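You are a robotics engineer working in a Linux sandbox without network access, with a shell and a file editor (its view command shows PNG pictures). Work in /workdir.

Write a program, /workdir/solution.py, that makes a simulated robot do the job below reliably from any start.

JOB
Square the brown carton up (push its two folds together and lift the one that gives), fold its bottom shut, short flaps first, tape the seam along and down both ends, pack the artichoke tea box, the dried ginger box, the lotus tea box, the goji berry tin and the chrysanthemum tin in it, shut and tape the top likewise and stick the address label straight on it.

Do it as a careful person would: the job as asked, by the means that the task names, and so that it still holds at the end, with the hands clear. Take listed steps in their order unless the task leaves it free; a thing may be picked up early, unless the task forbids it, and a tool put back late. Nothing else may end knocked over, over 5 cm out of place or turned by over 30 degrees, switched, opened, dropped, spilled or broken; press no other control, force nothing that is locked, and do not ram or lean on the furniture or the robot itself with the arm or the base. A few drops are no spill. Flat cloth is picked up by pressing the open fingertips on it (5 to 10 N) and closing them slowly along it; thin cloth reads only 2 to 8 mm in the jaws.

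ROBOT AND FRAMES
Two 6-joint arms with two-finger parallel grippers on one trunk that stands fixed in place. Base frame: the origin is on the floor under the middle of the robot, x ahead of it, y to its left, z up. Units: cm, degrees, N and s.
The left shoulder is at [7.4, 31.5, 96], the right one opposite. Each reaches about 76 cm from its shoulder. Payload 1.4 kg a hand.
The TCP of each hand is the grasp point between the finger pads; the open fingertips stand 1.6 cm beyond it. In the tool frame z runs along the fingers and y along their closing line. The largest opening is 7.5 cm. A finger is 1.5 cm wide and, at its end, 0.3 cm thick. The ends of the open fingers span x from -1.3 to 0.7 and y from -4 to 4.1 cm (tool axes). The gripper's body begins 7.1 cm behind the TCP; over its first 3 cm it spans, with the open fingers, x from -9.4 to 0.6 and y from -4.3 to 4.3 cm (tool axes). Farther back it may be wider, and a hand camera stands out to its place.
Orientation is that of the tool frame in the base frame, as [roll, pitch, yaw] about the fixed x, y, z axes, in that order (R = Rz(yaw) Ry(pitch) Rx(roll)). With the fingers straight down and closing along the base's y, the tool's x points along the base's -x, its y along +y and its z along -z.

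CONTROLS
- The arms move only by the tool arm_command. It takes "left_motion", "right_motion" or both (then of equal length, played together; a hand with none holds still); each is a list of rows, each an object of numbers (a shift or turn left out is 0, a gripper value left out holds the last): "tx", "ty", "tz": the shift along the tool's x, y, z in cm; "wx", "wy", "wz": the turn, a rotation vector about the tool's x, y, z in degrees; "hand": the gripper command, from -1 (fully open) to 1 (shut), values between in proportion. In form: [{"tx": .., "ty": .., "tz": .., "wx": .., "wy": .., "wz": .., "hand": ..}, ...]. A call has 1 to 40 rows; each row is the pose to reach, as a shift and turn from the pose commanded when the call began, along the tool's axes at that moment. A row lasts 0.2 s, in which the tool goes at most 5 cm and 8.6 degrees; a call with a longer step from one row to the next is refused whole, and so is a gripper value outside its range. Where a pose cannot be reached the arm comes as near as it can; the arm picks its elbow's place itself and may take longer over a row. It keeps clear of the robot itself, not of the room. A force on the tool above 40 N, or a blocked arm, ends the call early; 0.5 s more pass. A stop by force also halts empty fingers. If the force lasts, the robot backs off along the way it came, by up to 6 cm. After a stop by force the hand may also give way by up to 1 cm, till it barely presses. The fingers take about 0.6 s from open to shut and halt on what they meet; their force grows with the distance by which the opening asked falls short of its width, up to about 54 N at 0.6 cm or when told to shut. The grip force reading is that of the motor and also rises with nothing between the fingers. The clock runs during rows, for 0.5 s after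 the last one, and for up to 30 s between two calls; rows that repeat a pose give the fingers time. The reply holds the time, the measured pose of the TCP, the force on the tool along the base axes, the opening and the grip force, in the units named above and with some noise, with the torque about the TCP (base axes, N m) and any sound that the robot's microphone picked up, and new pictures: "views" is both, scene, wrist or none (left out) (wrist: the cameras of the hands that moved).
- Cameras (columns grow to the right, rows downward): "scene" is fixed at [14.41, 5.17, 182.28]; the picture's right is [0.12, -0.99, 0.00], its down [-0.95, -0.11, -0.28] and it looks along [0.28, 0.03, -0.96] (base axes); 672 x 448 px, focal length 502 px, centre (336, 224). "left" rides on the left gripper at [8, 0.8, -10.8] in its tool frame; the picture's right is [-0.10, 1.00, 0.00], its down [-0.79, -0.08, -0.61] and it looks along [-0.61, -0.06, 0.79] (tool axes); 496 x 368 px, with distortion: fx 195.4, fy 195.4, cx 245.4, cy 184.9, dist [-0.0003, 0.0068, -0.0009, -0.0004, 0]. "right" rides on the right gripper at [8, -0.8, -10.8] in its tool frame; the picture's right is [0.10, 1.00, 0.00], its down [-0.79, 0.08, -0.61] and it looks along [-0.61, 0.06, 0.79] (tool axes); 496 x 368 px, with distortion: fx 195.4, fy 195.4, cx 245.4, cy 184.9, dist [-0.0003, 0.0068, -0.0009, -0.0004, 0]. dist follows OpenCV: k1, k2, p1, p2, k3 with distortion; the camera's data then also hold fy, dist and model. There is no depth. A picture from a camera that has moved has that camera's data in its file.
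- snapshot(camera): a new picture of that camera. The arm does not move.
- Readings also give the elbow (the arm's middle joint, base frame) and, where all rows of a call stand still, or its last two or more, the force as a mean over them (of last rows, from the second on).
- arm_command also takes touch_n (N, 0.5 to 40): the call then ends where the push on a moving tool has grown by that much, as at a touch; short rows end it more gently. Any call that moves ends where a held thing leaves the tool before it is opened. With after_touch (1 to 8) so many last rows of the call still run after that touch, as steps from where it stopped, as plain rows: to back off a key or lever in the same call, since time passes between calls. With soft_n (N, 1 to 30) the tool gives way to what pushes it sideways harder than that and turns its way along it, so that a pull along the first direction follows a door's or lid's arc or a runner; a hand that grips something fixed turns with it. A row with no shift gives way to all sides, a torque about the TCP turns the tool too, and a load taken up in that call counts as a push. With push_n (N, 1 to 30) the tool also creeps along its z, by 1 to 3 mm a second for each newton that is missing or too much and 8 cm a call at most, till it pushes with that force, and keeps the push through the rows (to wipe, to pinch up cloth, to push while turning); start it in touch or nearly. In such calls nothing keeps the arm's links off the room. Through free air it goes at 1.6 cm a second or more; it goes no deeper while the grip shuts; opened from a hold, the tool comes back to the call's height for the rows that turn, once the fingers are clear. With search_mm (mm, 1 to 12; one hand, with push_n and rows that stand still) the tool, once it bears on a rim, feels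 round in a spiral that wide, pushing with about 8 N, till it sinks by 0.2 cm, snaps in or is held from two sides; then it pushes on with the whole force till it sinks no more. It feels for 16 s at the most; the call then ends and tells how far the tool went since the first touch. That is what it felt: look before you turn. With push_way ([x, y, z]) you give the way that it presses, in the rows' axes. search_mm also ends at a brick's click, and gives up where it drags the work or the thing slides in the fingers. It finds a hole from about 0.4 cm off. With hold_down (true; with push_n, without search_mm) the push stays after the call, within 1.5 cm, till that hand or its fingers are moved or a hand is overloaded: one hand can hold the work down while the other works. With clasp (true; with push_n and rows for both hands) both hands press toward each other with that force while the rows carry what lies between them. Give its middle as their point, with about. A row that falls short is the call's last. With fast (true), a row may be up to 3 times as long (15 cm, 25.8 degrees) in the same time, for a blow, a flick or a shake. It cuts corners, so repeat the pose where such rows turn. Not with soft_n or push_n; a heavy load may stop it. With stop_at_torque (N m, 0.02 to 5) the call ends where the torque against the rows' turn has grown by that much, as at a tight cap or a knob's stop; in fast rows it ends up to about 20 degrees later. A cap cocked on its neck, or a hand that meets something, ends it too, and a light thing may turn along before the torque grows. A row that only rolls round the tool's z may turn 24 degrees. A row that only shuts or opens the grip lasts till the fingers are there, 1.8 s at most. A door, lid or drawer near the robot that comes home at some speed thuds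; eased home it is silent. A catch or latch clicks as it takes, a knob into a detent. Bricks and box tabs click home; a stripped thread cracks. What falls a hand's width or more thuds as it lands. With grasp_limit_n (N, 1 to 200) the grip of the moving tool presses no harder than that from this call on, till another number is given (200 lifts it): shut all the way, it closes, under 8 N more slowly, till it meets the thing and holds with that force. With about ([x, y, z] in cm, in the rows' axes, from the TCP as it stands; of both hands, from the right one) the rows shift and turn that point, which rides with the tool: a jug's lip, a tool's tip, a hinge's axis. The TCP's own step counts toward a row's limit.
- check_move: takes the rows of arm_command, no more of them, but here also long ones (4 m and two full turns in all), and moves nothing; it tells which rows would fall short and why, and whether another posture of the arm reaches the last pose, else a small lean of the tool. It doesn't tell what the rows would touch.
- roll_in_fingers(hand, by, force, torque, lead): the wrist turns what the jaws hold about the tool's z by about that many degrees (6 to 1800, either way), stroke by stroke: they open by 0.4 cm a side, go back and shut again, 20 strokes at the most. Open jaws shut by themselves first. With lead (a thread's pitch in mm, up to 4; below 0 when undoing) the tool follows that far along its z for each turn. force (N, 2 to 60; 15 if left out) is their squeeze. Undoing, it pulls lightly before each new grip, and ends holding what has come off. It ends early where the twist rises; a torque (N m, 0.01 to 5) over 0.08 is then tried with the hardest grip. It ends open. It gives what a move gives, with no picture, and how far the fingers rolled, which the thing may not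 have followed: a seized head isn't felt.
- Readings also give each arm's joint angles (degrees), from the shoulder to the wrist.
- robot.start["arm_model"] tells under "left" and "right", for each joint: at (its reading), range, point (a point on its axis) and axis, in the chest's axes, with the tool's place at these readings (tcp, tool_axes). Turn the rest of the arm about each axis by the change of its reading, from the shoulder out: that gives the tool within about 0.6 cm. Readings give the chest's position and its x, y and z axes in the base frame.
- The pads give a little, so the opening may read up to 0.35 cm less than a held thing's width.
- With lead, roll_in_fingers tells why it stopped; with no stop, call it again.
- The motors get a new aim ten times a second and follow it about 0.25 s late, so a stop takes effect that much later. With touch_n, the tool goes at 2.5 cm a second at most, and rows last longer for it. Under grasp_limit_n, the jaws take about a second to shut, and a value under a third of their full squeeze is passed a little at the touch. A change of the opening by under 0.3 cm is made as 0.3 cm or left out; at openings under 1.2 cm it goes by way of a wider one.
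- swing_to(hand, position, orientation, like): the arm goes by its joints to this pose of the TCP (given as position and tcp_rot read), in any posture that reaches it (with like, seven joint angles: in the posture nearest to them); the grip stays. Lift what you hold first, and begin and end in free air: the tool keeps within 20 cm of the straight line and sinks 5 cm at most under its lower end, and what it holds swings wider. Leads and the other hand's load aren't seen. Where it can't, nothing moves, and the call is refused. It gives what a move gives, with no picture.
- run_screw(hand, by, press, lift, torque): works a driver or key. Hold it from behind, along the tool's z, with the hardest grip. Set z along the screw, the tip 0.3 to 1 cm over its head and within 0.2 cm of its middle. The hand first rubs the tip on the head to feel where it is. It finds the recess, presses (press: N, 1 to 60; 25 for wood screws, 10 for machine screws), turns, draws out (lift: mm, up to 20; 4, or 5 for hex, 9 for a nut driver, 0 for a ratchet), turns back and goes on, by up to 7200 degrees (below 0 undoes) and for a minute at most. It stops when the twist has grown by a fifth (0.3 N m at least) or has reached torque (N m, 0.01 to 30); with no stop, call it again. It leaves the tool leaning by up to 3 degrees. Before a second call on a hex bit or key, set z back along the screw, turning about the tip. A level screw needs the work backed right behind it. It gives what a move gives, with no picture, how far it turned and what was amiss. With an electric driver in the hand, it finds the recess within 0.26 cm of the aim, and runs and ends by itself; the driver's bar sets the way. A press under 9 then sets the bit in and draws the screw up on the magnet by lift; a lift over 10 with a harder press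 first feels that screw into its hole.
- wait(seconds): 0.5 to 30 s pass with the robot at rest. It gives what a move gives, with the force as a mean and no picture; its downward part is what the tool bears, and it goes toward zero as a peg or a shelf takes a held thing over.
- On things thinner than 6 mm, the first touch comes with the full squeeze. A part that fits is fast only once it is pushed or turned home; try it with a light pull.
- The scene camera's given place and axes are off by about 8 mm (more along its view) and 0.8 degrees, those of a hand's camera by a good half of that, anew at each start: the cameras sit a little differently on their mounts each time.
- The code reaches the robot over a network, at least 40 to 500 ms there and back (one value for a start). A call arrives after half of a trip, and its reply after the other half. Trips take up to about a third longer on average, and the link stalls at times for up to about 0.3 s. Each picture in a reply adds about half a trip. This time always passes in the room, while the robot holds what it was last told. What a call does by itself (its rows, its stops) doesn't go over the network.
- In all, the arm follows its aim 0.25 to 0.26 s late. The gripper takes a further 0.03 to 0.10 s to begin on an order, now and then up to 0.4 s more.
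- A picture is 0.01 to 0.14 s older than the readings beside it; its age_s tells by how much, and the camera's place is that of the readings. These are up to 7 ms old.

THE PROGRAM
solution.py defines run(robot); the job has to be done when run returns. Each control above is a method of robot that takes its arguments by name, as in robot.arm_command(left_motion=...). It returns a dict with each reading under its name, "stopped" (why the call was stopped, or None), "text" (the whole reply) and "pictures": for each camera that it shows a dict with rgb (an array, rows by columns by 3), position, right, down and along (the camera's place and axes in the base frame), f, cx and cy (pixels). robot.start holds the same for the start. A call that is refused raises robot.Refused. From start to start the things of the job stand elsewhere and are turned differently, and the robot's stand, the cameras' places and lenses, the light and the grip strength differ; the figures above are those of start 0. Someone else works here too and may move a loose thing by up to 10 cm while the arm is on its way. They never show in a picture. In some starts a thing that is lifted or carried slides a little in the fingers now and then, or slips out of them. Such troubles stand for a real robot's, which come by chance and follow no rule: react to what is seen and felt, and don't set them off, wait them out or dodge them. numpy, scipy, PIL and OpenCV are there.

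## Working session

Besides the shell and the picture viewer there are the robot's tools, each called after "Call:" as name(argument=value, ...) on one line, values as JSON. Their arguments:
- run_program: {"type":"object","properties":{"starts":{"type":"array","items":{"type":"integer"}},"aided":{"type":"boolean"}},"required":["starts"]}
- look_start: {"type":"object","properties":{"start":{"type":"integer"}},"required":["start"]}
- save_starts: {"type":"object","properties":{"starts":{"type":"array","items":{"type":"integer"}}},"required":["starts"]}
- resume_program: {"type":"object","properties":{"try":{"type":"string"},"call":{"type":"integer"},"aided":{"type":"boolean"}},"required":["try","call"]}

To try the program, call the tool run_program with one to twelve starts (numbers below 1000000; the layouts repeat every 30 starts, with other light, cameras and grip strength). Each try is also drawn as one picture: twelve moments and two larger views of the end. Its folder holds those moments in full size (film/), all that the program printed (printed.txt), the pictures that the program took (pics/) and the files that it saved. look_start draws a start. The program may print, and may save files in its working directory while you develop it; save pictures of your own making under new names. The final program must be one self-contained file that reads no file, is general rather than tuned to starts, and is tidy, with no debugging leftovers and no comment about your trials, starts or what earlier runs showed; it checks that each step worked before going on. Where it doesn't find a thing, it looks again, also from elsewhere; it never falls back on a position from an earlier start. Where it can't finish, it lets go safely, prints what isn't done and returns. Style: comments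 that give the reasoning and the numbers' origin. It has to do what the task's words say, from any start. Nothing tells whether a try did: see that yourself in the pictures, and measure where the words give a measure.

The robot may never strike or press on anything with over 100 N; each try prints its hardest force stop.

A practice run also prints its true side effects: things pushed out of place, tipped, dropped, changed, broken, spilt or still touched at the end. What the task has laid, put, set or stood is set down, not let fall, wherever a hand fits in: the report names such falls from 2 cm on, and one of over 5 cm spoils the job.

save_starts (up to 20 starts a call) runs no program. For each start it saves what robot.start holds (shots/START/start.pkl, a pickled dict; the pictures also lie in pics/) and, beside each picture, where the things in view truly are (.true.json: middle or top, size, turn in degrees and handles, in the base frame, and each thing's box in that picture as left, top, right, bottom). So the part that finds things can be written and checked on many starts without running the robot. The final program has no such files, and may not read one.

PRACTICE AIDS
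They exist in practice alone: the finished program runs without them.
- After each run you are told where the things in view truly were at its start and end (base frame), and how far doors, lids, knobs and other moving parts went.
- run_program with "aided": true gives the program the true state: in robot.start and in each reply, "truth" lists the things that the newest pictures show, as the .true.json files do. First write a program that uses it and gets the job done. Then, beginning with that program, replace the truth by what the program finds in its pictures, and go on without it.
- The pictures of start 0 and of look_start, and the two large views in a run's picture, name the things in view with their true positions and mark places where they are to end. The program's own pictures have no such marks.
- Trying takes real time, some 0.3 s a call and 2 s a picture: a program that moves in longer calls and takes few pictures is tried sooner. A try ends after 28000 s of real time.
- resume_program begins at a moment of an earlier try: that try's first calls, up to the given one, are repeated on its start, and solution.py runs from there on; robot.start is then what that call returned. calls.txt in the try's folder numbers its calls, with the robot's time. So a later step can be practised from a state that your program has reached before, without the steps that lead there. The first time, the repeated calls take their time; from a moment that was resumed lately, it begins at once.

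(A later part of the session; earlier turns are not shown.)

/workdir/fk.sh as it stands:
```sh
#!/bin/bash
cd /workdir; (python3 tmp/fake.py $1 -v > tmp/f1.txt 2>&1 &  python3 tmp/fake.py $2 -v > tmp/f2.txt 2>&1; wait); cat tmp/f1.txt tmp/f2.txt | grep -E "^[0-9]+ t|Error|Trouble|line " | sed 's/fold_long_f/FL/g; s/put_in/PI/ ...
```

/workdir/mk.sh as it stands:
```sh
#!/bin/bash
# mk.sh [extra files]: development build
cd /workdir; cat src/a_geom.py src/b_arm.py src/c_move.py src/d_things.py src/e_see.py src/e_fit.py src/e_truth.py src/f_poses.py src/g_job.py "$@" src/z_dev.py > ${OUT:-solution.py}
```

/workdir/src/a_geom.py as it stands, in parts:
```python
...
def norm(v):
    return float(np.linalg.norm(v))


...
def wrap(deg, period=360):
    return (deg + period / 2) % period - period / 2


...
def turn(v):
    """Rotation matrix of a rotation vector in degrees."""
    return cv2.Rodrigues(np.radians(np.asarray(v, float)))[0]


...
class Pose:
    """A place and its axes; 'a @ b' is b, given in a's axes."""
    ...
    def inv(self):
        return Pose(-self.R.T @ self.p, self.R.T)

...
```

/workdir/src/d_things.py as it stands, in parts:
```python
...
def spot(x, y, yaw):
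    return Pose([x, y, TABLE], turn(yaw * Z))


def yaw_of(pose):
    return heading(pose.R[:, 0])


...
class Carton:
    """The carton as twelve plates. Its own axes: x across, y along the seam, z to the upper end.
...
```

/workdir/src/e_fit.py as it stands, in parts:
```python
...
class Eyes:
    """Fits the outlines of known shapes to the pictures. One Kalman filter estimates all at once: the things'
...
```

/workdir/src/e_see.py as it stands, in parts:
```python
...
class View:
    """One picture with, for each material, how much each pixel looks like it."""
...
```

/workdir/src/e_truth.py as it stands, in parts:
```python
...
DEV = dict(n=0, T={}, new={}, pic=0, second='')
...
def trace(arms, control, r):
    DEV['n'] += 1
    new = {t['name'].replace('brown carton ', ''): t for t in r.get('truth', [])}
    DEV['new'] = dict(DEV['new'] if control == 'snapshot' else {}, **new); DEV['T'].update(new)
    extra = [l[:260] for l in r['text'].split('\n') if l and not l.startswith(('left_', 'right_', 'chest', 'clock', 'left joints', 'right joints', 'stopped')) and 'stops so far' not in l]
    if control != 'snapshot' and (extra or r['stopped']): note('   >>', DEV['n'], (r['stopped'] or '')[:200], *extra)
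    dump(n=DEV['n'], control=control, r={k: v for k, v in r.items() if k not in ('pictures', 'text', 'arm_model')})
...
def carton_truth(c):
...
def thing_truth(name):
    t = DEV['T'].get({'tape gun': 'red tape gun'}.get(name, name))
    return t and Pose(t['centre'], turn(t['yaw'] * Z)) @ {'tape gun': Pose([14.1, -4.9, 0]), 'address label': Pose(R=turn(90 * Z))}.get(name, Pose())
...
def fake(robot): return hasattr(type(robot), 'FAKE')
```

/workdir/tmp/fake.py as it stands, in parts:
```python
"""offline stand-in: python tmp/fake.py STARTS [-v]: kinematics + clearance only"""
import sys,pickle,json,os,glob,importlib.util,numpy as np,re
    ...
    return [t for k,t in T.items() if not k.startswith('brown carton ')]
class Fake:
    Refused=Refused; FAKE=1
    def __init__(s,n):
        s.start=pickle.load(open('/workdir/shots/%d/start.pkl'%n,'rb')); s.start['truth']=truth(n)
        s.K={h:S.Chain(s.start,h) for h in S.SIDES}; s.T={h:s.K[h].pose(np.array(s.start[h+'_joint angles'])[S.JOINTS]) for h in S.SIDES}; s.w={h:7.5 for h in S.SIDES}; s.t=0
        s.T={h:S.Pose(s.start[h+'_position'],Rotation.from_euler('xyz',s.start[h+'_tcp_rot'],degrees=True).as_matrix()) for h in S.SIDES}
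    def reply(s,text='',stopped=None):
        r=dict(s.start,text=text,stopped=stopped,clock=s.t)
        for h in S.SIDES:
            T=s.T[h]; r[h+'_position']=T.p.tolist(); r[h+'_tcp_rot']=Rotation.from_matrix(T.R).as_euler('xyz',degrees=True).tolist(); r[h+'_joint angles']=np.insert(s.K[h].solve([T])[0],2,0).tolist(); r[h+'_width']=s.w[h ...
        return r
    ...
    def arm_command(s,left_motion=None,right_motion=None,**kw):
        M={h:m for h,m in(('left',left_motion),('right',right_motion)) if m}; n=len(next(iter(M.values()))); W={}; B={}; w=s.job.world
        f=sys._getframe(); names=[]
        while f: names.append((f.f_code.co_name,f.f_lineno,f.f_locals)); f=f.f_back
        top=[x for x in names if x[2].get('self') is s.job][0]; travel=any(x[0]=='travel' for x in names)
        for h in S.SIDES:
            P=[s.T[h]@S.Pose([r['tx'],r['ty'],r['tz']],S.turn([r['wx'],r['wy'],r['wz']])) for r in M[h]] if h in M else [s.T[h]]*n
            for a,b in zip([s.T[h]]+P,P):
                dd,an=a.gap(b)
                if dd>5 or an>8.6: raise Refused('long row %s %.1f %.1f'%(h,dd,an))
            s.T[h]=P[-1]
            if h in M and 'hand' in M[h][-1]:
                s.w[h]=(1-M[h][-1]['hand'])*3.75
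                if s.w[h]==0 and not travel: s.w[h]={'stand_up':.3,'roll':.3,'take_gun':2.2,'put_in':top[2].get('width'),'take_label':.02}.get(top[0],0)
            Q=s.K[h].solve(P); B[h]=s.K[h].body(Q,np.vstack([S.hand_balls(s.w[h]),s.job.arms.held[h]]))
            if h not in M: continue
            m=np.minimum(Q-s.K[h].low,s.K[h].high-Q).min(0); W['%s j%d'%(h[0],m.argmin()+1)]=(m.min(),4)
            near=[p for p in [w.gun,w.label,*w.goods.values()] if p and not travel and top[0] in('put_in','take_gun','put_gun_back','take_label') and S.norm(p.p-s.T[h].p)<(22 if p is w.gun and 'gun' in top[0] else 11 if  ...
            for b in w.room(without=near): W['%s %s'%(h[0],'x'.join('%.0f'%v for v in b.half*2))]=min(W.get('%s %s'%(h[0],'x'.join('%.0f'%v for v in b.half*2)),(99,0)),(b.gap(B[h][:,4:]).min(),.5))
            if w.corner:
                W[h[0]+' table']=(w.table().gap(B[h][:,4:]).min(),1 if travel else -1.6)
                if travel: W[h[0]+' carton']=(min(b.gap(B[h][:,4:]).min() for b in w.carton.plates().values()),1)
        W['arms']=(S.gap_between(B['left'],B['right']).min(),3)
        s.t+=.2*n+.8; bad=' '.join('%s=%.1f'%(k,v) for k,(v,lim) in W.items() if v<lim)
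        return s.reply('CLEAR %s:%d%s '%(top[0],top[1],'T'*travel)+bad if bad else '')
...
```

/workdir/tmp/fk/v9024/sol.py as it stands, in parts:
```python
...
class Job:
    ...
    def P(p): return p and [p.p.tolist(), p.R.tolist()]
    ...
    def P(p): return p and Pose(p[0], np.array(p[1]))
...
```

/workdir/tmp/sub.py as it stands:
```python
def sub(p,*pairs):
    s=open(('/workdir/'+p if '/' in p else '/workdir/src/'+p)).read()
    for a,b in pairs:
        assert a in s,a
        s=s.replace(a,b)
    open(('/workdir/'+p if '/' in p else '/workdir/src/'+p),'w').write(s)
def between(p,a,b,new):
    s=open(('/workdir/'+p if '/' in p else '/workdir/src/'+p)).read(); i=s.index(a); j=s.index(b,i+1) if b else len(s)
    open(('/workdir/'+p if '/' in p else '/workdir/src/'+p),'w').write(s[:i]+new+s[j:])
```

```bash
        self.approach(dict(left=0, right=SPACER), **{s: poses[0] for s, poses in beside(left, right, 6).items()})
        floor = self.carton.floor
        self.maybe = [Carton(floor @ Pose(-WIDE / 2 * cos(shear) * Y), shear=shear) for shear in (FLAT, 15, 30, 50, 70, 90)]
        if start == FLAT:  # the folds are 3 mm thin, so the fingertips take their height from the table
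            arms.try_move(**beside(left, right, 2, -0.9), speed=4)
            left, right = (vec(*fold[:2], tip[2]) for fold, tip in zip((left, right), tips_at()))
            show(self, 'landed', f1(left), f1(right))  #D
            if left[2] > LEFT_FOLD[2] + 0.7 or right[2] > RIGHT_FOLD[2] + 0.8 + 0.7 * sin(pitch):
                return back_off()
            arms.try_move(**both(left, right, FLAT, 3, 2), speed=5)
            arms.try_move(**both(left, right, FLAT, 6), speed=5)
            left, right = tips_at()
            show(self, 'touch', f1(left), f1(right))  #D
            for shear, push in ((10, 10), (11, force), (20, 0.7 * force), (35, 8)):
                arms.try_move(**both(left, right, shear, push, push * sin(shear) / 2.5), speed=6, rest=2 if shear < 20 else 0)
                nearer = norm(left - right) - norm(np.subtract(*tips_at()))
                show(self, 'th%d' % shear, 'span %.2f' % nearer)  #D
                if nearer > 3:  # a finger has slipped over its fold
                    break
            if not 0.9 < nearer < 3:  # the folds come 1.7 cm nearer if it has opened this far
                arms.try_move(**both(left, right, FLAT, 2), speed=8)
                return back_off()
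        else:
            arms.try_move(**beside(left, right, 2, 0), speed=4)
            arms.try_move(**both(left, right, start, 3), speed=4)
        rising = [both(left, right, *stage) for stage in ((35, 8, 1.8), (55, 5.6, 3.6), (75, 4.8, 4.2), (90, 4.5, 4.6)) if stage[0] >= min(start, 90)]
        arms.try_move(**{s: [poses[s] for poses in rising] for s in SIDES}, speed=8)
        self.overbend(floor, left, right)

    def overbend(self, floor, left, right):
        """With a fingertip at each fold of the squared carton; left and right are where they met the flat one."""
        arms = self.arms
        floor, _ = self.best_place(self.ease_to_overbend, floor)
        arms.try_move(left=floor @ at_left_fold(left, 5.5, 1), right=floor @ at_right_fold(right, 90, 3.5, 4.6), speed=6, spin=10)
        show(self, 'shift')  #D

        def leaning(shear, onward, inward):
            return floor @ at_right_fold(right, shear, onward * sin(shear) + inward * cos(shear), inward * sin(shear) - onward * cos(shear))

        # From here the right hand's own weight on the wall keeps the carton from sliding.
        arms.try_move(left=floor @ at_left_fold(left, 2, 1), right=leaning(100, 2.5, 7), speed=6)
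        arms.move(left=[floor @ at_left_fold(left + [0, 1, 1]), floor @ at_left_fold(left + [0, 4, 9])], speed=12)
        self.world.carton = Carton(floor @ Pose(-WIDE / 2 * cos(100) * Y), shear=100)
        arms.travel(left=REST['left'])
        arms.try_move(right=[leaning(shear, 2.5, inward) for shear, inward in ((112, 5), (125, 4), (135, 3.5))], speed=8)
        show(self, 'over')  #D
        arms.wait(8)  # the creases give a little more with time
        arms.move(right=[floor @ at_right_fold(right, shear, 0, down) for shear, down in ((125, 3), (112, 2), (100, 1.5), (90, 1))]
                  + [floor @ at_right_fold(right + [0, -4, 4], 90)], speed=8)
        self.world.carton = Carton(floor, shear=90)
        self.see(others=self.maybe)

''')
sub('g_job.py',
("np.vstack([hand_balls(2.2), self.gun_balls()])\n","np.vstack([hand_balls(2.2), np.c_[GUN_GRIP.inv() @ GUN_BALLS[:, :3], GUN_BALLS[:, 3]]])\n"),
("""        gun, self.world.gun = self.world.gun, None  # it is in the hand when the hand is over its place
        with_gun = self.ease_at(places, [(s, b, [rim @ p for p in poses]) for s, b, poses in hands[2:3]], carton.points())
        self.world.gun = gun
""","""        with_gun = self.ease_at(places, [(s, b, [rim @ p for p in poses]) for s, b, poses in hands[2:3]], carton.points(), without=['tape gun'])
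"""),
("""    def gun_balls(self):
        return np.c_[self.gun_grip.inv() @ GUN_BALLS[:, :3], GUN_BALLS[:, 3]]

""",""),
("rolling('near', 0, 4), rolling('near', 60), rolling('far', 0, 4), rolling('far', 62),\n                                  pressing('far'),",
 "rolling('near', 0, 4), rolling('near', 60), rolling('far', 0, 4), rolling('far', 60),\n                                  pressing('near'), pressing('far'),"),
("""        arms = self.arms
        place, _ = self.best_place(lambda places: self.ease_to_work""","""        if not self.carton.lying:
            return
        arms = self.arms
        place, _ = self.best_place(lambda places: self.ease_to_work"""),
("""        arms.travel(opening=dict(right=5), left=REST['left'], right=self.carton.place @ Pose(beyond * X) @ lifting(0, 0, 10.5, 30, reach) + 2 * Z)
        self.eyes.carton()
""","""        self.approach(dict(right=5), left=REST['left'], right=self.carton.place @ Pose(beyond * X) @ lifting(0, 0, 10.5, 30, reach) + 2 * Z)
        self.maybe = [self.carton.copy(), self.carton.copy(place=place @ Pose(-(WIDE / 2 + beyond) * X)), self.carton.copy(place=place, lying=False)]
"""),
("        arms.move(right=[start.toward(end @","        arms.try_move(right=[start.toward(end @"),
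("        arms.move(right=[(end @ lifting(tilt","        arms.try_move(right=[(end @ lifting(tilt"),
("        arms.move(right=end @ lifting(90, 87, reach=reach), opening","        arms.try_move(right=end @ lifting(90, 87, reach=reach), opening"),
("""        self.carton.place, self.carton.lying = place, False
        self.eyes.carton()
""","""        self.carton.place, self.carton.lying = place, False
        self.see(others=self.maybe)
        if self.carton.lying:
            raise Trouble('the carton has not stood up')
"""))
between('g_job.py',"    def lay_down(self):",None,'''    def lay_down(self):
        """Clasp the ends, lift, tip it away and let it down. The hands cannot turn all the way
        with it, so for the last third it stands on its edge and turns between them."""
        if self.carton.lying:
            return
        arms, start = self.arms, self.carton.place
        end, _ = self.best_place(lambda ends: self.ease_to_lay(start, ends), spot(start.p[0] + 7, start.p[1] - 6, -15))
        self.approach(SHUT, **{s: laying_down(start, end)[0] @ clasping(s, off=2.5) for s in SIDES})
        way, lying = laying_down(self.carton.place, end), self.carton.copy(place=end)
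        lying.turn_over()
        self.maybe = [self.carton.copy(), self.carton.copy(place=end @ Pose(-15 * X)), lying.copy()]
        arms.try_move(**{s: [way[0] @ clasping(s, off=0.5), way[0] @ clasping(s, 2), way[0] @ clasping(s, 9)] for s in SIDES}, speed=4, rest=2)
        show(self, 'clasp')  #D
        for k in range(1, len(way)):  #D
            arms.try_move(**{s: way[k] @ clasping(s, 9) for s in SIDES}, speed=7, spin=25); film(self); show(self, 'lay%d' % k)  #D
        if 0:  #D
            arms.try_move(**{s: [point @ clasping(s, 9) for point in way[1:]] for s in SIDES}, speed=7, spin=25)
        arms.move(**{s: [way[-1] @ clasping(s), way[-1] @ clasping(s, off=2.5)] for s in SIDES}, speed=5)
        self.world.carton = lying
        self.see(others=self.maybe)
        if not self.carton.lying:
            raise Trouble('the carton has not tipped over')

    # ------------------------------------------------------------ folding

    def flap(self, wall):
        return self.carton.flaps['upper', wall]

    def fold_shut(self):
        """Ends with the right hand holding both long flaps down."""
        if min(self.flap('left'), self.flap('right')) < 50 and max(self.flap('near'), self.flap('far')) < 18:
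            self.fold_short_flaps()
        self.fold_long_flaps()

    def pinch(self, side, wall):
        """From over a flap's edge."""
        self.arms.move(**{side: [self.carton.rim @ rolling(wall, self.flap(wall), back) for back in (4, 0)]}, speed=7)
        if not 0.1 < self.arms.grip(side, 0) < 0.8:
            raise Trouble('the %s flap is not between the fingers' % wall)
        show(self, 'pinched')  #D

    def roll(self, side, wall, angle, force=0):
        """Turn a pinched flap in. At the end the hand takes up so much of its spring."""
        poses = [rolling(wall, a, force=-3 * Z) for a in np.linspace(self.flap(wall), angle, 5)[1:]]
        if force:
            poses[-1] = rolling(wall, angle, force=-force * flap_normal(wall, angle))
        self.arms.try_move(**{side: [self.carton.rim @ pose for pose in poses]}, speed=6, spin=24)
        self.carton.set_flaps(angle, wall)
        show(self, 'rolled ' + wall)  #D

    def lag(self, side, normal):
        """How far a fingertip has stayed behind, along a direction in the carton's axes."""
        return (self.arms.tip(side) - self.arms.goal[side] @ TIP) @ self.carton.rim.R @ normal

    def fold_short_flaps(self):
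        """Crease each in the fingers: pushed, a new crease shoves the light carton away. Then push both
        at once, so that the pushes cancel, and well past flat: they spring back by two fifths."""
        arms = self.arms
        for wall in ('right', 'left'):
            if self.flap(wall) < 11:
                self.approach(dict(left=4, right=0), left=self.carton.rim @ rolling(wall, self.flap(wall), 5), right=REST['right'])
                self.pinch('left', wall)
                self.roll('left', wall, 40)
                arms.move(left=[self.carton.rim @ rolling(wall, angle) for angle in (31, 22)], speed=8, spin=30)
                arms.grip('left', 2.5)
                arms.move(left=self.carton.rim @ rolling(wall, 22, 4.5), speed=10)
                self.carton.set_flaps(18, wall)
        before = min(self.flap('left'), self.flap('right'))
        self.approach(SHUT, **{s: self.carton.rim @ folding_short(s, before, off=3.5) for s in SIDES})
        rim, force = self.carton.rim, dict.fromkeys(SIDES, 4.0)
        arms.move(**{s: [rim @ folding_short(s, before, off=off) for off in (1.2, -0.2)] for s in SIDES}, speed=5)
        for angle in (max(45, before + 15), 85, 126):
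            for _ in range(3):
                arms.try_move(**{s: [rim @ folding_short(s, a, force[s]) for a in ((before + angle) / 2, angle)] for s in SIDES}, speed=7)
                lags, before = {s: self.lag(s, flap_normal(s, angle)) for s in SIDES}, angle
                force = {s: float(np.clip(force[s] + 1.3 * lags[s], 2, 10)) for s in SIDES}  # the arms give 1 cm to 1.3 N
                show(self, 'short%d' % angle, f1(force.values()))  #D
                if max(lags.values()) < 0.7:
                    break
        arms.move(**{s: [rim @ folding_short(s, 100, force[s] / 2), rim @ folding_short(s, 70), rim @ folding_short(s, 60, off=2),
                         rim @ folding_short(s, 60, off=2) + 6 * Z] for s in SIDES}, speed=10)
        self.carton.set_flaps(66, 'left', 'right')

    def fold_long_flaps(self):
        """A long flap jams on short flaps that stand up, so the left hand holds those down
        until the near flap lies on them, and then the near flap until the far one is down too."""
        arms, force = self.arms, 6.5
        if self.flap('near') < 36:
            self.approach(dict(left=7.5, right=4), SIDES, left=self.carton.rim @ holding_short(10), right=self.carton.rim @ rolling('near', self.flap('near'), 5))
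            if min(self.flap('left'), self.flap('right')) < 45:
                raise Trouble('a short flap has not folded')
            rim = self.carton.rim
            arms.try_move(left=[rim @ holding_short(4), rim @ holding_short(0, 2.5)], speed=7)
            self.pinch('right', 'near')
            self.roll('right', 'near', 40)
            film(self)  #D
            arms.move(left=[rim @ holding_short(2), rim @ holding_short(7)], speed=12)
            self.turn_down('near', force)
        else:
            self.approach(dict(left=0, right=BOTH), left=self.carton.rim @ holding_near(12), right=self.carton.rim @ pressing('near', self.flap('near')) + 5 * Z)
            rim = self.carton.rim
        force = self.press_home('near', force)
        arms.move(left=[rim @ holding_near(5), rim @ holding_near(1.5)], opening=dict(left=0), speed=12)
        arms.try_move(left=[rim @ holding_near(), rim @ holding_near(0, force + 1)], speed=5)
        far = self.flap('far')
        arms.move(right=[rim @ pressing('near'), rim @ pressing('near') + 9 * Z,
                         rim @ (rolling('far', far, 5) if far < 36 else pressing('far', far) + 4 * Z)], opening=dict(right=4 if far < 36 else BOTH), speed=12)
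        self.carton.set_flaps(90, 'left', 'right', 'near')
        self.see(scan=['near'])
        if self.flap('near') < 75:
            raise Trouble('the near flap has come up again')
        if far < 36:
            self.pinch('right', 'far')
            self.turn_down('far', force)
        self.press_home('far', force)
        arms.try_move(left=[rim @ holding_near(), rim @ holding_near(8)], right=self.carton.rim @ pressing('far', 90, 11), speed=8)
        self.carton.set_flaps(90, *OUT)
        self.see(scan=['near', 'far'])
        if min(self.flap('near'), self.flap('far')) < 80:
            raise Trouble('the long flaps are not held down')
        self.flaps_held = True

    def turn_down(self, wall, force):
        """The hand cannot turn all the way with a pinched flap. From 60 degrees on a push no longer shoves
        the carton, so there it opens and turns back, which brings the inner finger out from under the flap."""
        self.roll('right', wall, 60, 0.8 * force)
        for angle, hand, opening in ((60, 32, 1.8), (66, 0, BOTH)):
            self.arms.try_move(right=self.carton.rim @ rolling(wall, angle, 0, -force * flap_normal(wall, angle), hand, opening), opening=dict(right=opening))
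        self.carton.set_flaps(66, wall)
        film(self); show(self, 'unrolled')  #D

    def press_home(self, wall, force):
        """Gives the force that it took."""
        start = self.flap(wall)
        way = [(angle, np.interp(angle, (46, 66), (0.3, 1))) for angle in np.linspace(start, 90, 4)]
        for _ in range(3):
            self.arms.try_move(right=[self.carton.rim @ pressing(wall, angle, share * force) for angle, share in way], speed=6)
            lag, way = self.lag('right', Z), way[-1:]
            show(self, wall + '90', '%.1f' % force)  #D
            if lag < 0.4:
                break
            force = min(force + 0.8 + 1.3 * lag, 11)
        if abs(lag) > 1.2:  # it jams, or the finger has slipped off
            raise Trouble('the %s flap does not go down' % wall)
        return force

    # ------------------------------------------------------------ taping

    def take_gun(self):
        arms = self.arms
        grasp = self.reach_for('tape gun', 'left', 5, lambda: GUN_GRIP, 9 * Z)
        grasp = self.world.places['tape gun'] @ grasp
        arms.move(left=[grasp + 4 * Z, grasp], speed=8)
        if abs(arms.grip('left', 0, grasp_limit_n=200) - GRIPPED['tape gun']) > 0.5:
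            arms.grip('left', 5)
            raise Trouble('the tape gun is not between the fingers')
        self.hold('tape gun', 'left', GUN_GRIP, GUN_BALLS)
        arms.load['left'] = GUN_WEIGHT * Z, GUN_GRIP.inv() @ GUN_BALANCE
        self.eyes.doubt('left arm', (0, 0.7, 0.7, 0.7, 0.3, 0.3))  # the load bends the arm beyond what the motors feel
        arms.move(left=grasp + 9 * Z, speed=10)

    def with_gun(self, y, z, lean, onward=0, down=0):
        """The left hand's pose for a place of the roller, however the gun sits in the fingers."""
        gun = self.world.places['tape gun']
        return self.carton.rim @ (gun_over(y, z, lean) @ gun.inv()).pushing((0, onward, -down), gun.p)

    def roller(self):
        return self.carton.rim.inv() @ self.eyes.place('tape gun').p

    def check_gun(self):
        self.check_held('tape gun')
        found = self.eyes.look_at_held('tape gun', *CAMERAS)
        show_look(self, 'tape gun')  #D
        far, round_ = (self.world.places['tape gun'] @ GUN_GRIP).gap(Pose())
        if not found or far > 3 or round_ > 15:
            raise Trouble('the tape gun has slid in the fingers')

    def tape(self):
        """A short piece holds the flaps, so that the right hand can get out of the way of the whole strip."""
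        if not self.flaps_held and min(self.flap('near'), self.flap('far')) < 80:
            self.fold_shut()
        if self.flaps_held or not self.check_tape():
            self.take_gun()
            if self.flaps_held:
                self.tack()
            self.lay_strip()
            self.put_back('tape gun')
            if not self.check_tape():
                raise Trouble('the tape does not cover the seam and both ends')

    def touch_down(self, y):
        """Gives how much lower the roller is than the joints tell."""
        self.arms.try_move(left=[self.with_gun(y, TOP + 2.2, 15), self.with_gun(y, TOP + 0.2, 15), self.with_gun(y, TOP + 0.5, 15, 0, 5)], speed=4, rest=2)
        show(self, 'tack', f1(self.roller()))  #D
        return float(np.clip(self.roller()[2] - TOP, -1, 2))

    def tack(self):
        arms, gun = self.arms, self.with_gun
        self.approach(left=gun(2, TOP + 4.5, 15))
        self.check_gun()
        top = TOP + self.touch_down(2)
        arms.try_move(left=[gun(9, top, 18, 1, 5), gun(9.4, top + 1, 18)], speed=4)
        arms.move(left=gun(9.4, top + 13, 20), speed=8)  # the tape tears on the blade once 12 cm hang free
        arms.move(right=[self.carton.rim @ pressing('far') + up * Z for up in (0, 5)], speed=5)
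        self.flaps_held = False
        self.see(scan=['near', 'far'])
        if min(self.flap('near'), self.flap('far')) < 80:
            raise Trouble('the tape does not hold the flaps')

    def lay_strip(self):
        arms, gun = self.arms, self.with_gun
        y, z, lean, _, _ = TAPE_RIGHT[0]
        self.approach(dict(right=0), left=gun(4, TOP + 6, 12), right=self.carton.rim @ bracing(up=4))
        self.check_gun()
        rim = self.carton.rim
        arms.try_move(right=[rim @ bracing(up=1), rim @ bracing(up=-0.3), rim @ bracing(force=10)], speed=5)
        arms.move(left=[gun(y - 1.5, TOP + 3, lean), gun(y - 1.7, z, lean)], speed=12)
        film(self); show(self, 'before', f1(self.roller()))  #D
        arms.try_move(left=[gun(y, z, lean), gun(*TAPE_RIGHT[0])], speed=3, rest=2)
        show(self, 'wall', f1(self.roller()))  #D
        shift = vec(np.clip(self.roller()[1] - y, -1, 1), 0, 0, 0, 0)

        def roll_along(stations):
            arms.try_move(left=[gun(*(station + shift)) for station in stations], speed=4, spin=25)
            film(self); show(self, 'tape', f1(self.roller()))  #D
            self.check_held('tape gun')

        roll_along(TAPE_RIGHT[1:] + TAPE_TOP[:2])
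        shift[1] = np.clip(self.roller()[2] - TOP, -1, 1.5)
        roll_along(TAPE_TOP[2:4])
        arms.try_move(right=[rim @ bracing(), rim @ bracing(up=1.5), rim @ bracing(0, 1.5), rim @ bracing(0, -0.3), rim @ bracing(0, force=10)], speed=8)
        roll_along(TAPE_TOP[4:] + TAPE_LEFT)
        y, z, lean, _, _ = TAPE_LEFT[-1] + shift
        arms.move(left=[gun(y + 2.5, z, lean), gun(y + 3, z + 6, 40), gun(y + 2, z + 14, 25)], speed=8)
        arms.move(right=[rim @ bracing(0), rim @ bracing(0, 5)], speed=8)

    def check_tape(self):
        """Each hand looks at its end wall, and the scene camera at the top."""
        rim = self.carton.rim
        ends = {s: (rim @ (OUT[s] * (LONG / 2 + CARD) - 2 * Z), rim.R @ OUT[s]) for s in SIDES}
        self.approach(SHUT, ['near', 'far'], **{s: self.viewpoint(s, *ends[s]) for s in SIDES})
        rim = self.carton.rim
        parts = [([(x, y, CARD / 2) for x in (-0.8, 0.8) for y in range(-10, 11, 2)], Z)]
        parts += [([OUT[s] * (LONG / 2 + CARD) + [x, 0, -z] for x in (-0.6, 0.6) for z in (1, 2, 3)], OUT[s]) for s in SIDES]
        likes = [self.eyes.shows('orange', rim @ np.array(points, float), rim.R @ normal) for points, normal in parts]
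        note('tape', *[''.join('?' if v != v else '%d' % min(9, v * 10) for v in like) for like in likes])  #D
        return min(self.flap('near'), self.flap('far')) > 80 and all((like < 0.3).mean() < 0.15 for like in likes)

    # ------------------------------------------------------------ packing

    def pack(self):
        shoulder = self.arms.chain['left'].points[0]
        while len(self.packed) < len(GOODS):
            name = min((name for name in GOODS if name not in self.packed), key=lambda name: norm(self.world.places[name].p - shoulder))
            self.put_in(name, SLOTS['box' if GOODS[name] is BOX else 'tin'][sum(GOODS[other] is GOODS[name] for other in self.packed)])
        for name in GOODS:  # from here on they are hidden
            del self.world.places[name]

    def grasp_for(self, name, pitch):
        """Across a box or a tin, from the easiest side. Out of reach, the hand leans toward it."""
        pose, size = self.world.places[name], GOODS[name]
        ways = [(yaw, lean) for yaw in ((0, 180) if size is BOX else range(0, 360, 15)) for lean in range(-30, 31, 5)]
        grasps = [Pose(GRIP_UP * Z, turn(yaw * Z) @ turn(lean * X) @ tool(0, pitch)) for yaw, lean in ways]
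        poses = [pose @ grasp + up * Z for grasp in grasps for up in (0, 7)]
        blocks = self.world.room(without=[name]) + list(self.carton.plates().values())
        eases = self.arms.ease('left', poses, blocks, hand_balls(size[1] + 1.6)).reshape(-1, 2).min(1)
        pick = int(np.argmax(np.minimum(eases, 1) - 0.02 * np.abs(ways)[:, 1]))
        note('grasp', name, ways[pick], 'ease %.1f' % eases[pick])  #D
        return grasps[pick]

    def put_in(self, name, slot):
        arms, world, width = self.arms, self.world, GRIPPED[name]
        arms.travel(right=REST['right'])
        grip = self.reach_for(name, 'left', 7.2, lambda: self.grasp_for(name, slot[2]), 7 * Z)
        grasp = world.places[name] @ grip
        arms.move(left=[grasp + 3.5 * Z, grasp], speed=7, rest=1)
        if abs(arms.grip('left', 0, grasp_limit_n=12) - width) > 0.7:
            arms.grip('left', 7.2, grasp_limit_n=200)
            raise Trouble('the %s is not between the fingers' % name)
        show(self, 'grip', name)  #D
        self.hold(name, 'left', grip, beads(*np.outer((-1, 1), X) * (GOODS[name][0] - width) / 2, 2.9, 2))
        arms.move(left=grasp + 7 * Z, speed=10)
        self.approach(left=self.carton.rim @ packing(slot, OVER_FLAPS))
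        self.check_held(name)
        rim = self.carton.rim
        arms.try_move(left=[rim @ packing(slot, up) for up in (OVER_FLAPS - 1, 11, 5)], speed=10)
        film(self); show(self, 'in', name)  #D
        arms.try_move(left=rim @ packing(slot, -0.4), speed=5, rest=1)
        show(self, 'set', name)  #D
        self.release(name, rim @ Pose([slot[0], slot[1], FLOOR + BOX[2] / 2], turn(90 * Z)))
        arms.grip('left', width + 0.7, grasp_limit_n=200)
        arms.try_move(left=[rim @ packing(slot, up) for up in (5, 11, OVER_FLAPS)], speed=12)
        self.packed.append(name)
        self.eyes.look_at(name, 'scene', 'left', within=5); show_look(self, name); show(self, 'out', name)  #D

    # ------------------------------------------------------------ the label

    def grip_for_label(self):
        blocks = self.world.room(without=['address label', 'label feeder']) + list(self.carton.plates().values())
        poses = [self.world.places['address label'] @ (grip + shift) for grip in LABEL_GRIPS for shift in (0 * X, -4 * X, 8 * Z - 4 * X)]
        eases = self.arms.ease('right', poses, blocks, hand_balls(3)).reshape(-1, 3).min(1)
        note('grasp label', int(np.argmax(np.minimum(eases, 1.5))), 'ease %.1f' % eases.max())  #D
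        return LABEL_GRIPS[int(np.argmax(np.minimum(eases, 1.5)))]

    def take_label(self):
        """Gives the hand's pose in the label's axes."""
        arms = self.arms
        arms.travel(left=REST['left'])
        grip = self.reach_for('address label', 'right', 3, self.grip_for_label, -4.5 * X)
        label = self.world.places['address label']
        arms.move(right=[label @ (grip - 3 * X), label @ grip], speed=5)
        arms.grip('right', 0)
        film(self); show(self, 'label', 'address label')  #D
        arms.try_move(right=[label @ (grip + shift) for shift in ((-1.5, 0, 1.5), (-3, 0, 5), (-4, 0, 9))], speed=5)
        self.hold('address label', 'right', grip, np.vstack([beads((-4, y, 0), (4.5, y, 0), 2, 3) for y in (-2, 2)]))
        film(self, 'scene', 'right'); show(self, 'peeled', 'address label')  #D
        return grip

    def label(self):
        """The label clings to the lower finger, so the left hand holds it down while that one draws out."""
        arms = self.arms
        grip = self.take_label()
        self.approach(dict(left=0), left=self.carton.rim @ smoothing(9, 0, 7), right=self.carton.rim @ labelling(grip, 10))
        rim = self.carton.rim
        show(self, 'over', 'address label')  #D
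        for up in (6, 4, 2, 0):
            arms.try_move(right=rim @ labelling(grip, up), speed=5)
            film(self, 'scene', 'left'); show(self, 'down', 'address label')  #D
        arms.try_move(left=[rim @ smoothing(3, 0, 3), rim @ smoothing(3, 0), rim @ smoothing(3, 0, 0, 6)], speed=6, rest=2)
        show(self, 'held', 'address label')  #D
        arms.try_move(right=rim @ labelling(grip, 0.5), opening=dict(right=1.2), rest=2)
        arms.try_move(right=[rim @ Pose(shift) @ labelling(grip, 0.5) for shift in ((0, -3, 0.2), (0, -6, 1.5), (0, -8, 6))], speed=4)
        self.release('address label', rim @ LABEL_PLACE)
        film(self, 'scene', 'left', 'right'); show(self, 'free', 'address label')  #D
        arms.travel(right=REST['right'])
        for across, way in ((0, (3, -5)), (2.4, (0, 5)), (2.4, (0, -5)), (-2.4, (0, 5)), (-2.4, (0, -5))):
            first, last = way
            arms.try_move(left=[rim @ smoothing(first, across, 1.5 * bool(across)), rim @ smoothing(first, across, 0, 5), rim @ smoothing(last, across, 0, 5),
                                rim @ smoothing(last, across, 1.5)], speed=6)
        show(self, 'smoothed', 'address label')  #D
        arms.move(left=rim @ smoothing(0, 0, 8))
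        arms.travel(**REST)
        film(self, 'scene', 'left', 'right')  #D
''')
E
cat > src/z_dev.py <<'E'


def pack_state(job):
    a, w, e = job.arms, job.world, job.eyes
    def plain(v):
        if isinstance(v, Pose): return ('Pose', v.p, v.R, v.push)
        if isinstance(v, Carton): return ('Carton', {k: plain(x) for k, x in vars(v).items()})
        if isinstance(v, dict): return {k: plain(x) for k, x in v.items()}
        if isinstance(v, list): return [plain(x) for x in v]
        return v
    d = dict(T=DEV['T'], model={k: DEV['start'][k] for k in ('arm_model', 'chest position')},
             arms={k: getattr(a, k) for k in ('aim', 'goal', 'fault', 'adrift', 'load', 'held', 'read', 'reply')}, world=vars(w),
             eyes={k: getattr(e, k) for k in ('casts', 'mount', 'skew', 'slots', 'cov', 'postures')},
             job={k: v for k, v in vars(job).items() if k not in ('arms', 'world', 'eyes')})
    d['arms']['reply'] = {k: v for k, v in a.reply.items() if k not in ('pictures', 'truth')}
    return dict(n=DEV['n'], blob=base64.b64encode(zlib.compress(pickle.dumps(plain(d)))).decode())
def open_state(s):
    def rich(v):
        if isinstance(v, tuple) and v and isinstance(v[0], str) and v[0] == 'Pose': p = Pose(v[1], v[2]); p.push = v[3]; return p
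        if isinstance(v, tuple) and v and isinstance(v[0], str) and v[0] == 'Carton': c = Carton(None); vars(c).update(rich(v[1])); return c
        if isinstance(v, dict): return {k: rich(x) for k, x in v.items()}
        if isinstance(v, list): return [rich(x) for x in v]
        return v
    return dict(rich(pickle.loads(zlib.decompress(base64.b64decode(s['blob'])))), n=s['n'])
class Resumed:
    def __init__(s, robot, d): s._r = robot; s.start = dict(d['arms']['reply'], **d['model'])
    def __getattr__(s, k): return getattr(s._r, k)
def resumed_job(robot, d):
    robot = Resumed(robot, d); init = Eyes.__init__
    Eyes.__init__ = lambda s, robot, arms, world: vars(s).update(robot=robot, arms=arms, world=world, views=[], seen={})
    job = Job(robot); Eyes.__init__ = init
    for k in ('arms', 'world', 'eyes'): vars(getattr(job, k)).update(d[k])
    vars(job).update(d['job']); DEV.update(n=d['n'], T=d['T'], start=robot.start)
    return job
def run(robot):
    R = min(RESUME, key=lambda r: abs(r['clock'] - robot.start['clock']) + norm(vec(*r['right']) - robot.start['right_position'])) if robot.start['clock'] > 1 else None
    if R: job = resumed_job(robot, open_state(R['state'])); note('resumed', R['run'], 'clock %.1f, was %.1f' % (robot.start['clock'], R['clock']))
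    else: DEV['start'] = robot.start; job = Job(robot)
    if fake(robot): robot.job = job
    t0 = time.process_time()
    try:
        for k, (name, step) in enumerate(job.steps()):
            if R and k < R['step']: continue
            if k >= globals().get('STOP', 99): break
            job.arms.wait(0.5); r = job.arms.reply
            dump(step=k, name=name, clock=r['clock'], right=r['right_position'], state=pack_state(job))
            note('== %d %s: call %d, clock %.0f, cpu %.1f' % (k, name, DEV['n'], r['clock'], time.process_time() - t0)); job.attempt(step)
        job.arms.wait(0.5); r = job.arms.reply
        dump(step=k if k >= globals().get('STOP', 99) else k + 1, name='end', clock=r['clock'], right=r['right_position'], state=pack_state(job))
        note('== end: call %d, clock %.0f, cpu %.1f' % (DEV['n'], job.arms.reply['clock'], time.process_time() - t0))
    except Trouble as e:
        note('GAVE UP', e, 'clock %.0f' % job.arms.reply['clock'])
        if fake(robot): raise
    except Exception:
        import traceback; note(traceback.format_exc()[-1500:])
        if fake(robot): raise
E
cat > tmp/res.py <<'E'
"""res.py RUN:STEP ... -> tmp/r.py with the states; prints the calls to resume from"""
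import sys,json
R=[]
for a in sys.argv[1:]:
    run,step=a.split(':'); f='/workdir/runs/%s/state.jsonl'%run
    import os
    d=[d for d in map(json.loads,open(f if os.path.exists(f) else '/workdir/runs/%s/dat.jsonl'%run)) if d.get('step')==int(step)][-1]
    R.append(dict(d,run=run)); print(run,d['name'],'call',d['state']['n'])
open('/workdir/tmp/r.py','w').write('\nRESUME = json.loads(%r)\n'%json.dumps(R))
E
head -5 runs/026_start21/calls.txt; sed -n 150,156p runs/026_start21/calls.txt | cut -c1-150
```

```text
1 2.6 s arm_command
2 2.8 s snapshot
3 3.1 s snapshot
4 3.4 s snapshot
5 6.2 s arm_command
150 230.2 s arm_command
151 230.3 s snapshot
152 230.6 s snapshot
153 230.9 s snapshot
154 235.8 s arm_command
155 236.0 s snapshot
156 236.3 s snapshot
```

```bash
cd /workdir; python3 - <<'E'
exec(open('/workdir/tmp/sub.py').read())
sub('e_truth.py',("    DEV['n'] += 1\n","    DEV['n'] += 1\n    if r.get('clock', 0) > globals().get('LIMIT', 1500): raise RuntimeError('out of time')\n"))
sub('tmp/fake.py',
("'roll':.3,","'pinch':.3,"),
("""            near=[p for p in [w.gun,w.label,*w.goods.values()] if p and not travel and top[0] in('put_in','take_gun','put_gun_back','take_label') and S.norm(p.p-s.T[h].p)<(22 if p is w.gun and 'gun' in top[0] else 11 if p is w.label else 9 if p is top[2].get('self').world.goods.get(top[2].get('name')) else 0)]
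""","""            near=[] if travel else {'put_in':[top[2].get('name')],'put_back':[top[2].get('name')],'take_gun':['tape gun'],'take_label':['address label','label feeder'],'label':['address label']}.get(top[0],[])
"""),
("            if w.corner:","            if w.carton:"),
("class Fake:","""class FakeEyes:
    def __init__(s,robot,arms,world):
        s.arms,s.world,s.seen=arms,world,{}; s.T={t['name']:t for t in robot.start['truth']}
        s.mount={h:arms.read[h].inv()@S.View(h,robot.start['pictures'][h]).read for h in S.SIDES}
    def survey(s):
        S.DEV['T']=dict(s.T); w=s.world; P=w.places
        for k in S.LOOSE: P[k]=S.thing_truth(k)
        P['address label']=S.Pose(P['address label'].p,S.turn(S.wrap(S.yaw_of(P['address label']),180)*S.Z)); P['label feeder']=P['address label']@S.FEEDER_PLACE
        P['table']=S.spot(*(np.round((P['tape gun'].p[:2]-[34.4,14.9])/5)*5+[29.9,47.5]),0); P['instruction board']=P['table']@S.Pose([37.8,-55.1,0])
        w.carton=S.carton_truth(S.Carton(S.spot(42,-6,0))); S.DEV['T']={}; return []
    def look_at_carton(s,*a,**k): s.arms.robot.t+=2; return True
    look_at=look_at_held=look_at_carton
    def doubt(s,*a,**k): pass
    save=restore=doubt
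    place=S.Eyes.place
    def shows(s,m,p,n): s.k=getattr(s,'k',0)+1; return np.ones(len(p))
S.Eyes=FakeEyes; S.show_look=S.film=lambda *a:None; S.pack_state=lambda j:None; S.ATTEMPTS=1
class Fake:"""),
("r=dict(s.start,text=text,stopped=stopped,clock=s.t)","r=dict(s.start,text=text,stopped=stopped,clock=s.t); r.pop('truth')"))
E
./mk.sh /dev/null; time ./fk.sh 29,7 18,21 700
```

```text
29 t659 E 3.0 3.0 1.3 6.5 4.4 2.4 2.5 6.0 3.1 G 0.7 1.6 1.0 2.1 1.5 5.6 touch_down:arms=3.0 lay_strip:arms=0.7 roll_along:arms=0.9 approachT:r.carton=0.8 PI:l.11x11x6=0.2 approachT:l.j4=4.0 PI:l.5x5x4=-0.0
  File "/workdir/tmp/fake.py", line 74, in <module>
  File "/workdir/solution.py", line 2177, in run
  File "/workdir/solution.py", line 1421, in attempt
  File "/workdir/solution.py", line 2109, in label
  File "/workdir/solution.py", line 2098, in take_label
TypeError: unsupported operand type(s) for -: 'Pose' and 'float'
18 t676 E 2.4 2.9 1.1 5.8 4.2 2.3 1.6 5.3 3.8 G 0.7 2.1 1.1 1.1 -0.5 3.9 touch_down:arms=3.0 lay_strip:arms=0.7 roll_along:arms=0.9 approachT:r.carton=0.8 PI:l.11x11x6=0.2 approachT:l.j4=3.7 PI:l.5x5x4=-0.0 reach_forT:l.j3=-3.7 PI:l.j3=-3.7 approachT:l.j3=-0.6
  File "/workdir/tmp/fake.py", line 74, in <module>
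  File "/workdir/solution.py", line 2177, in run
  File "/workdir/solution.py", line 1421, in attempt
  File "/workdir/solution.py", line 2109, in label
  File "/workdir/solution.py", line 2098, in take_label
TypeError: unsupported operand type(s) for -: 'Pose' and 'float'
real	0m16.095s
user	0m27.087s
sys	0m0.974s
```

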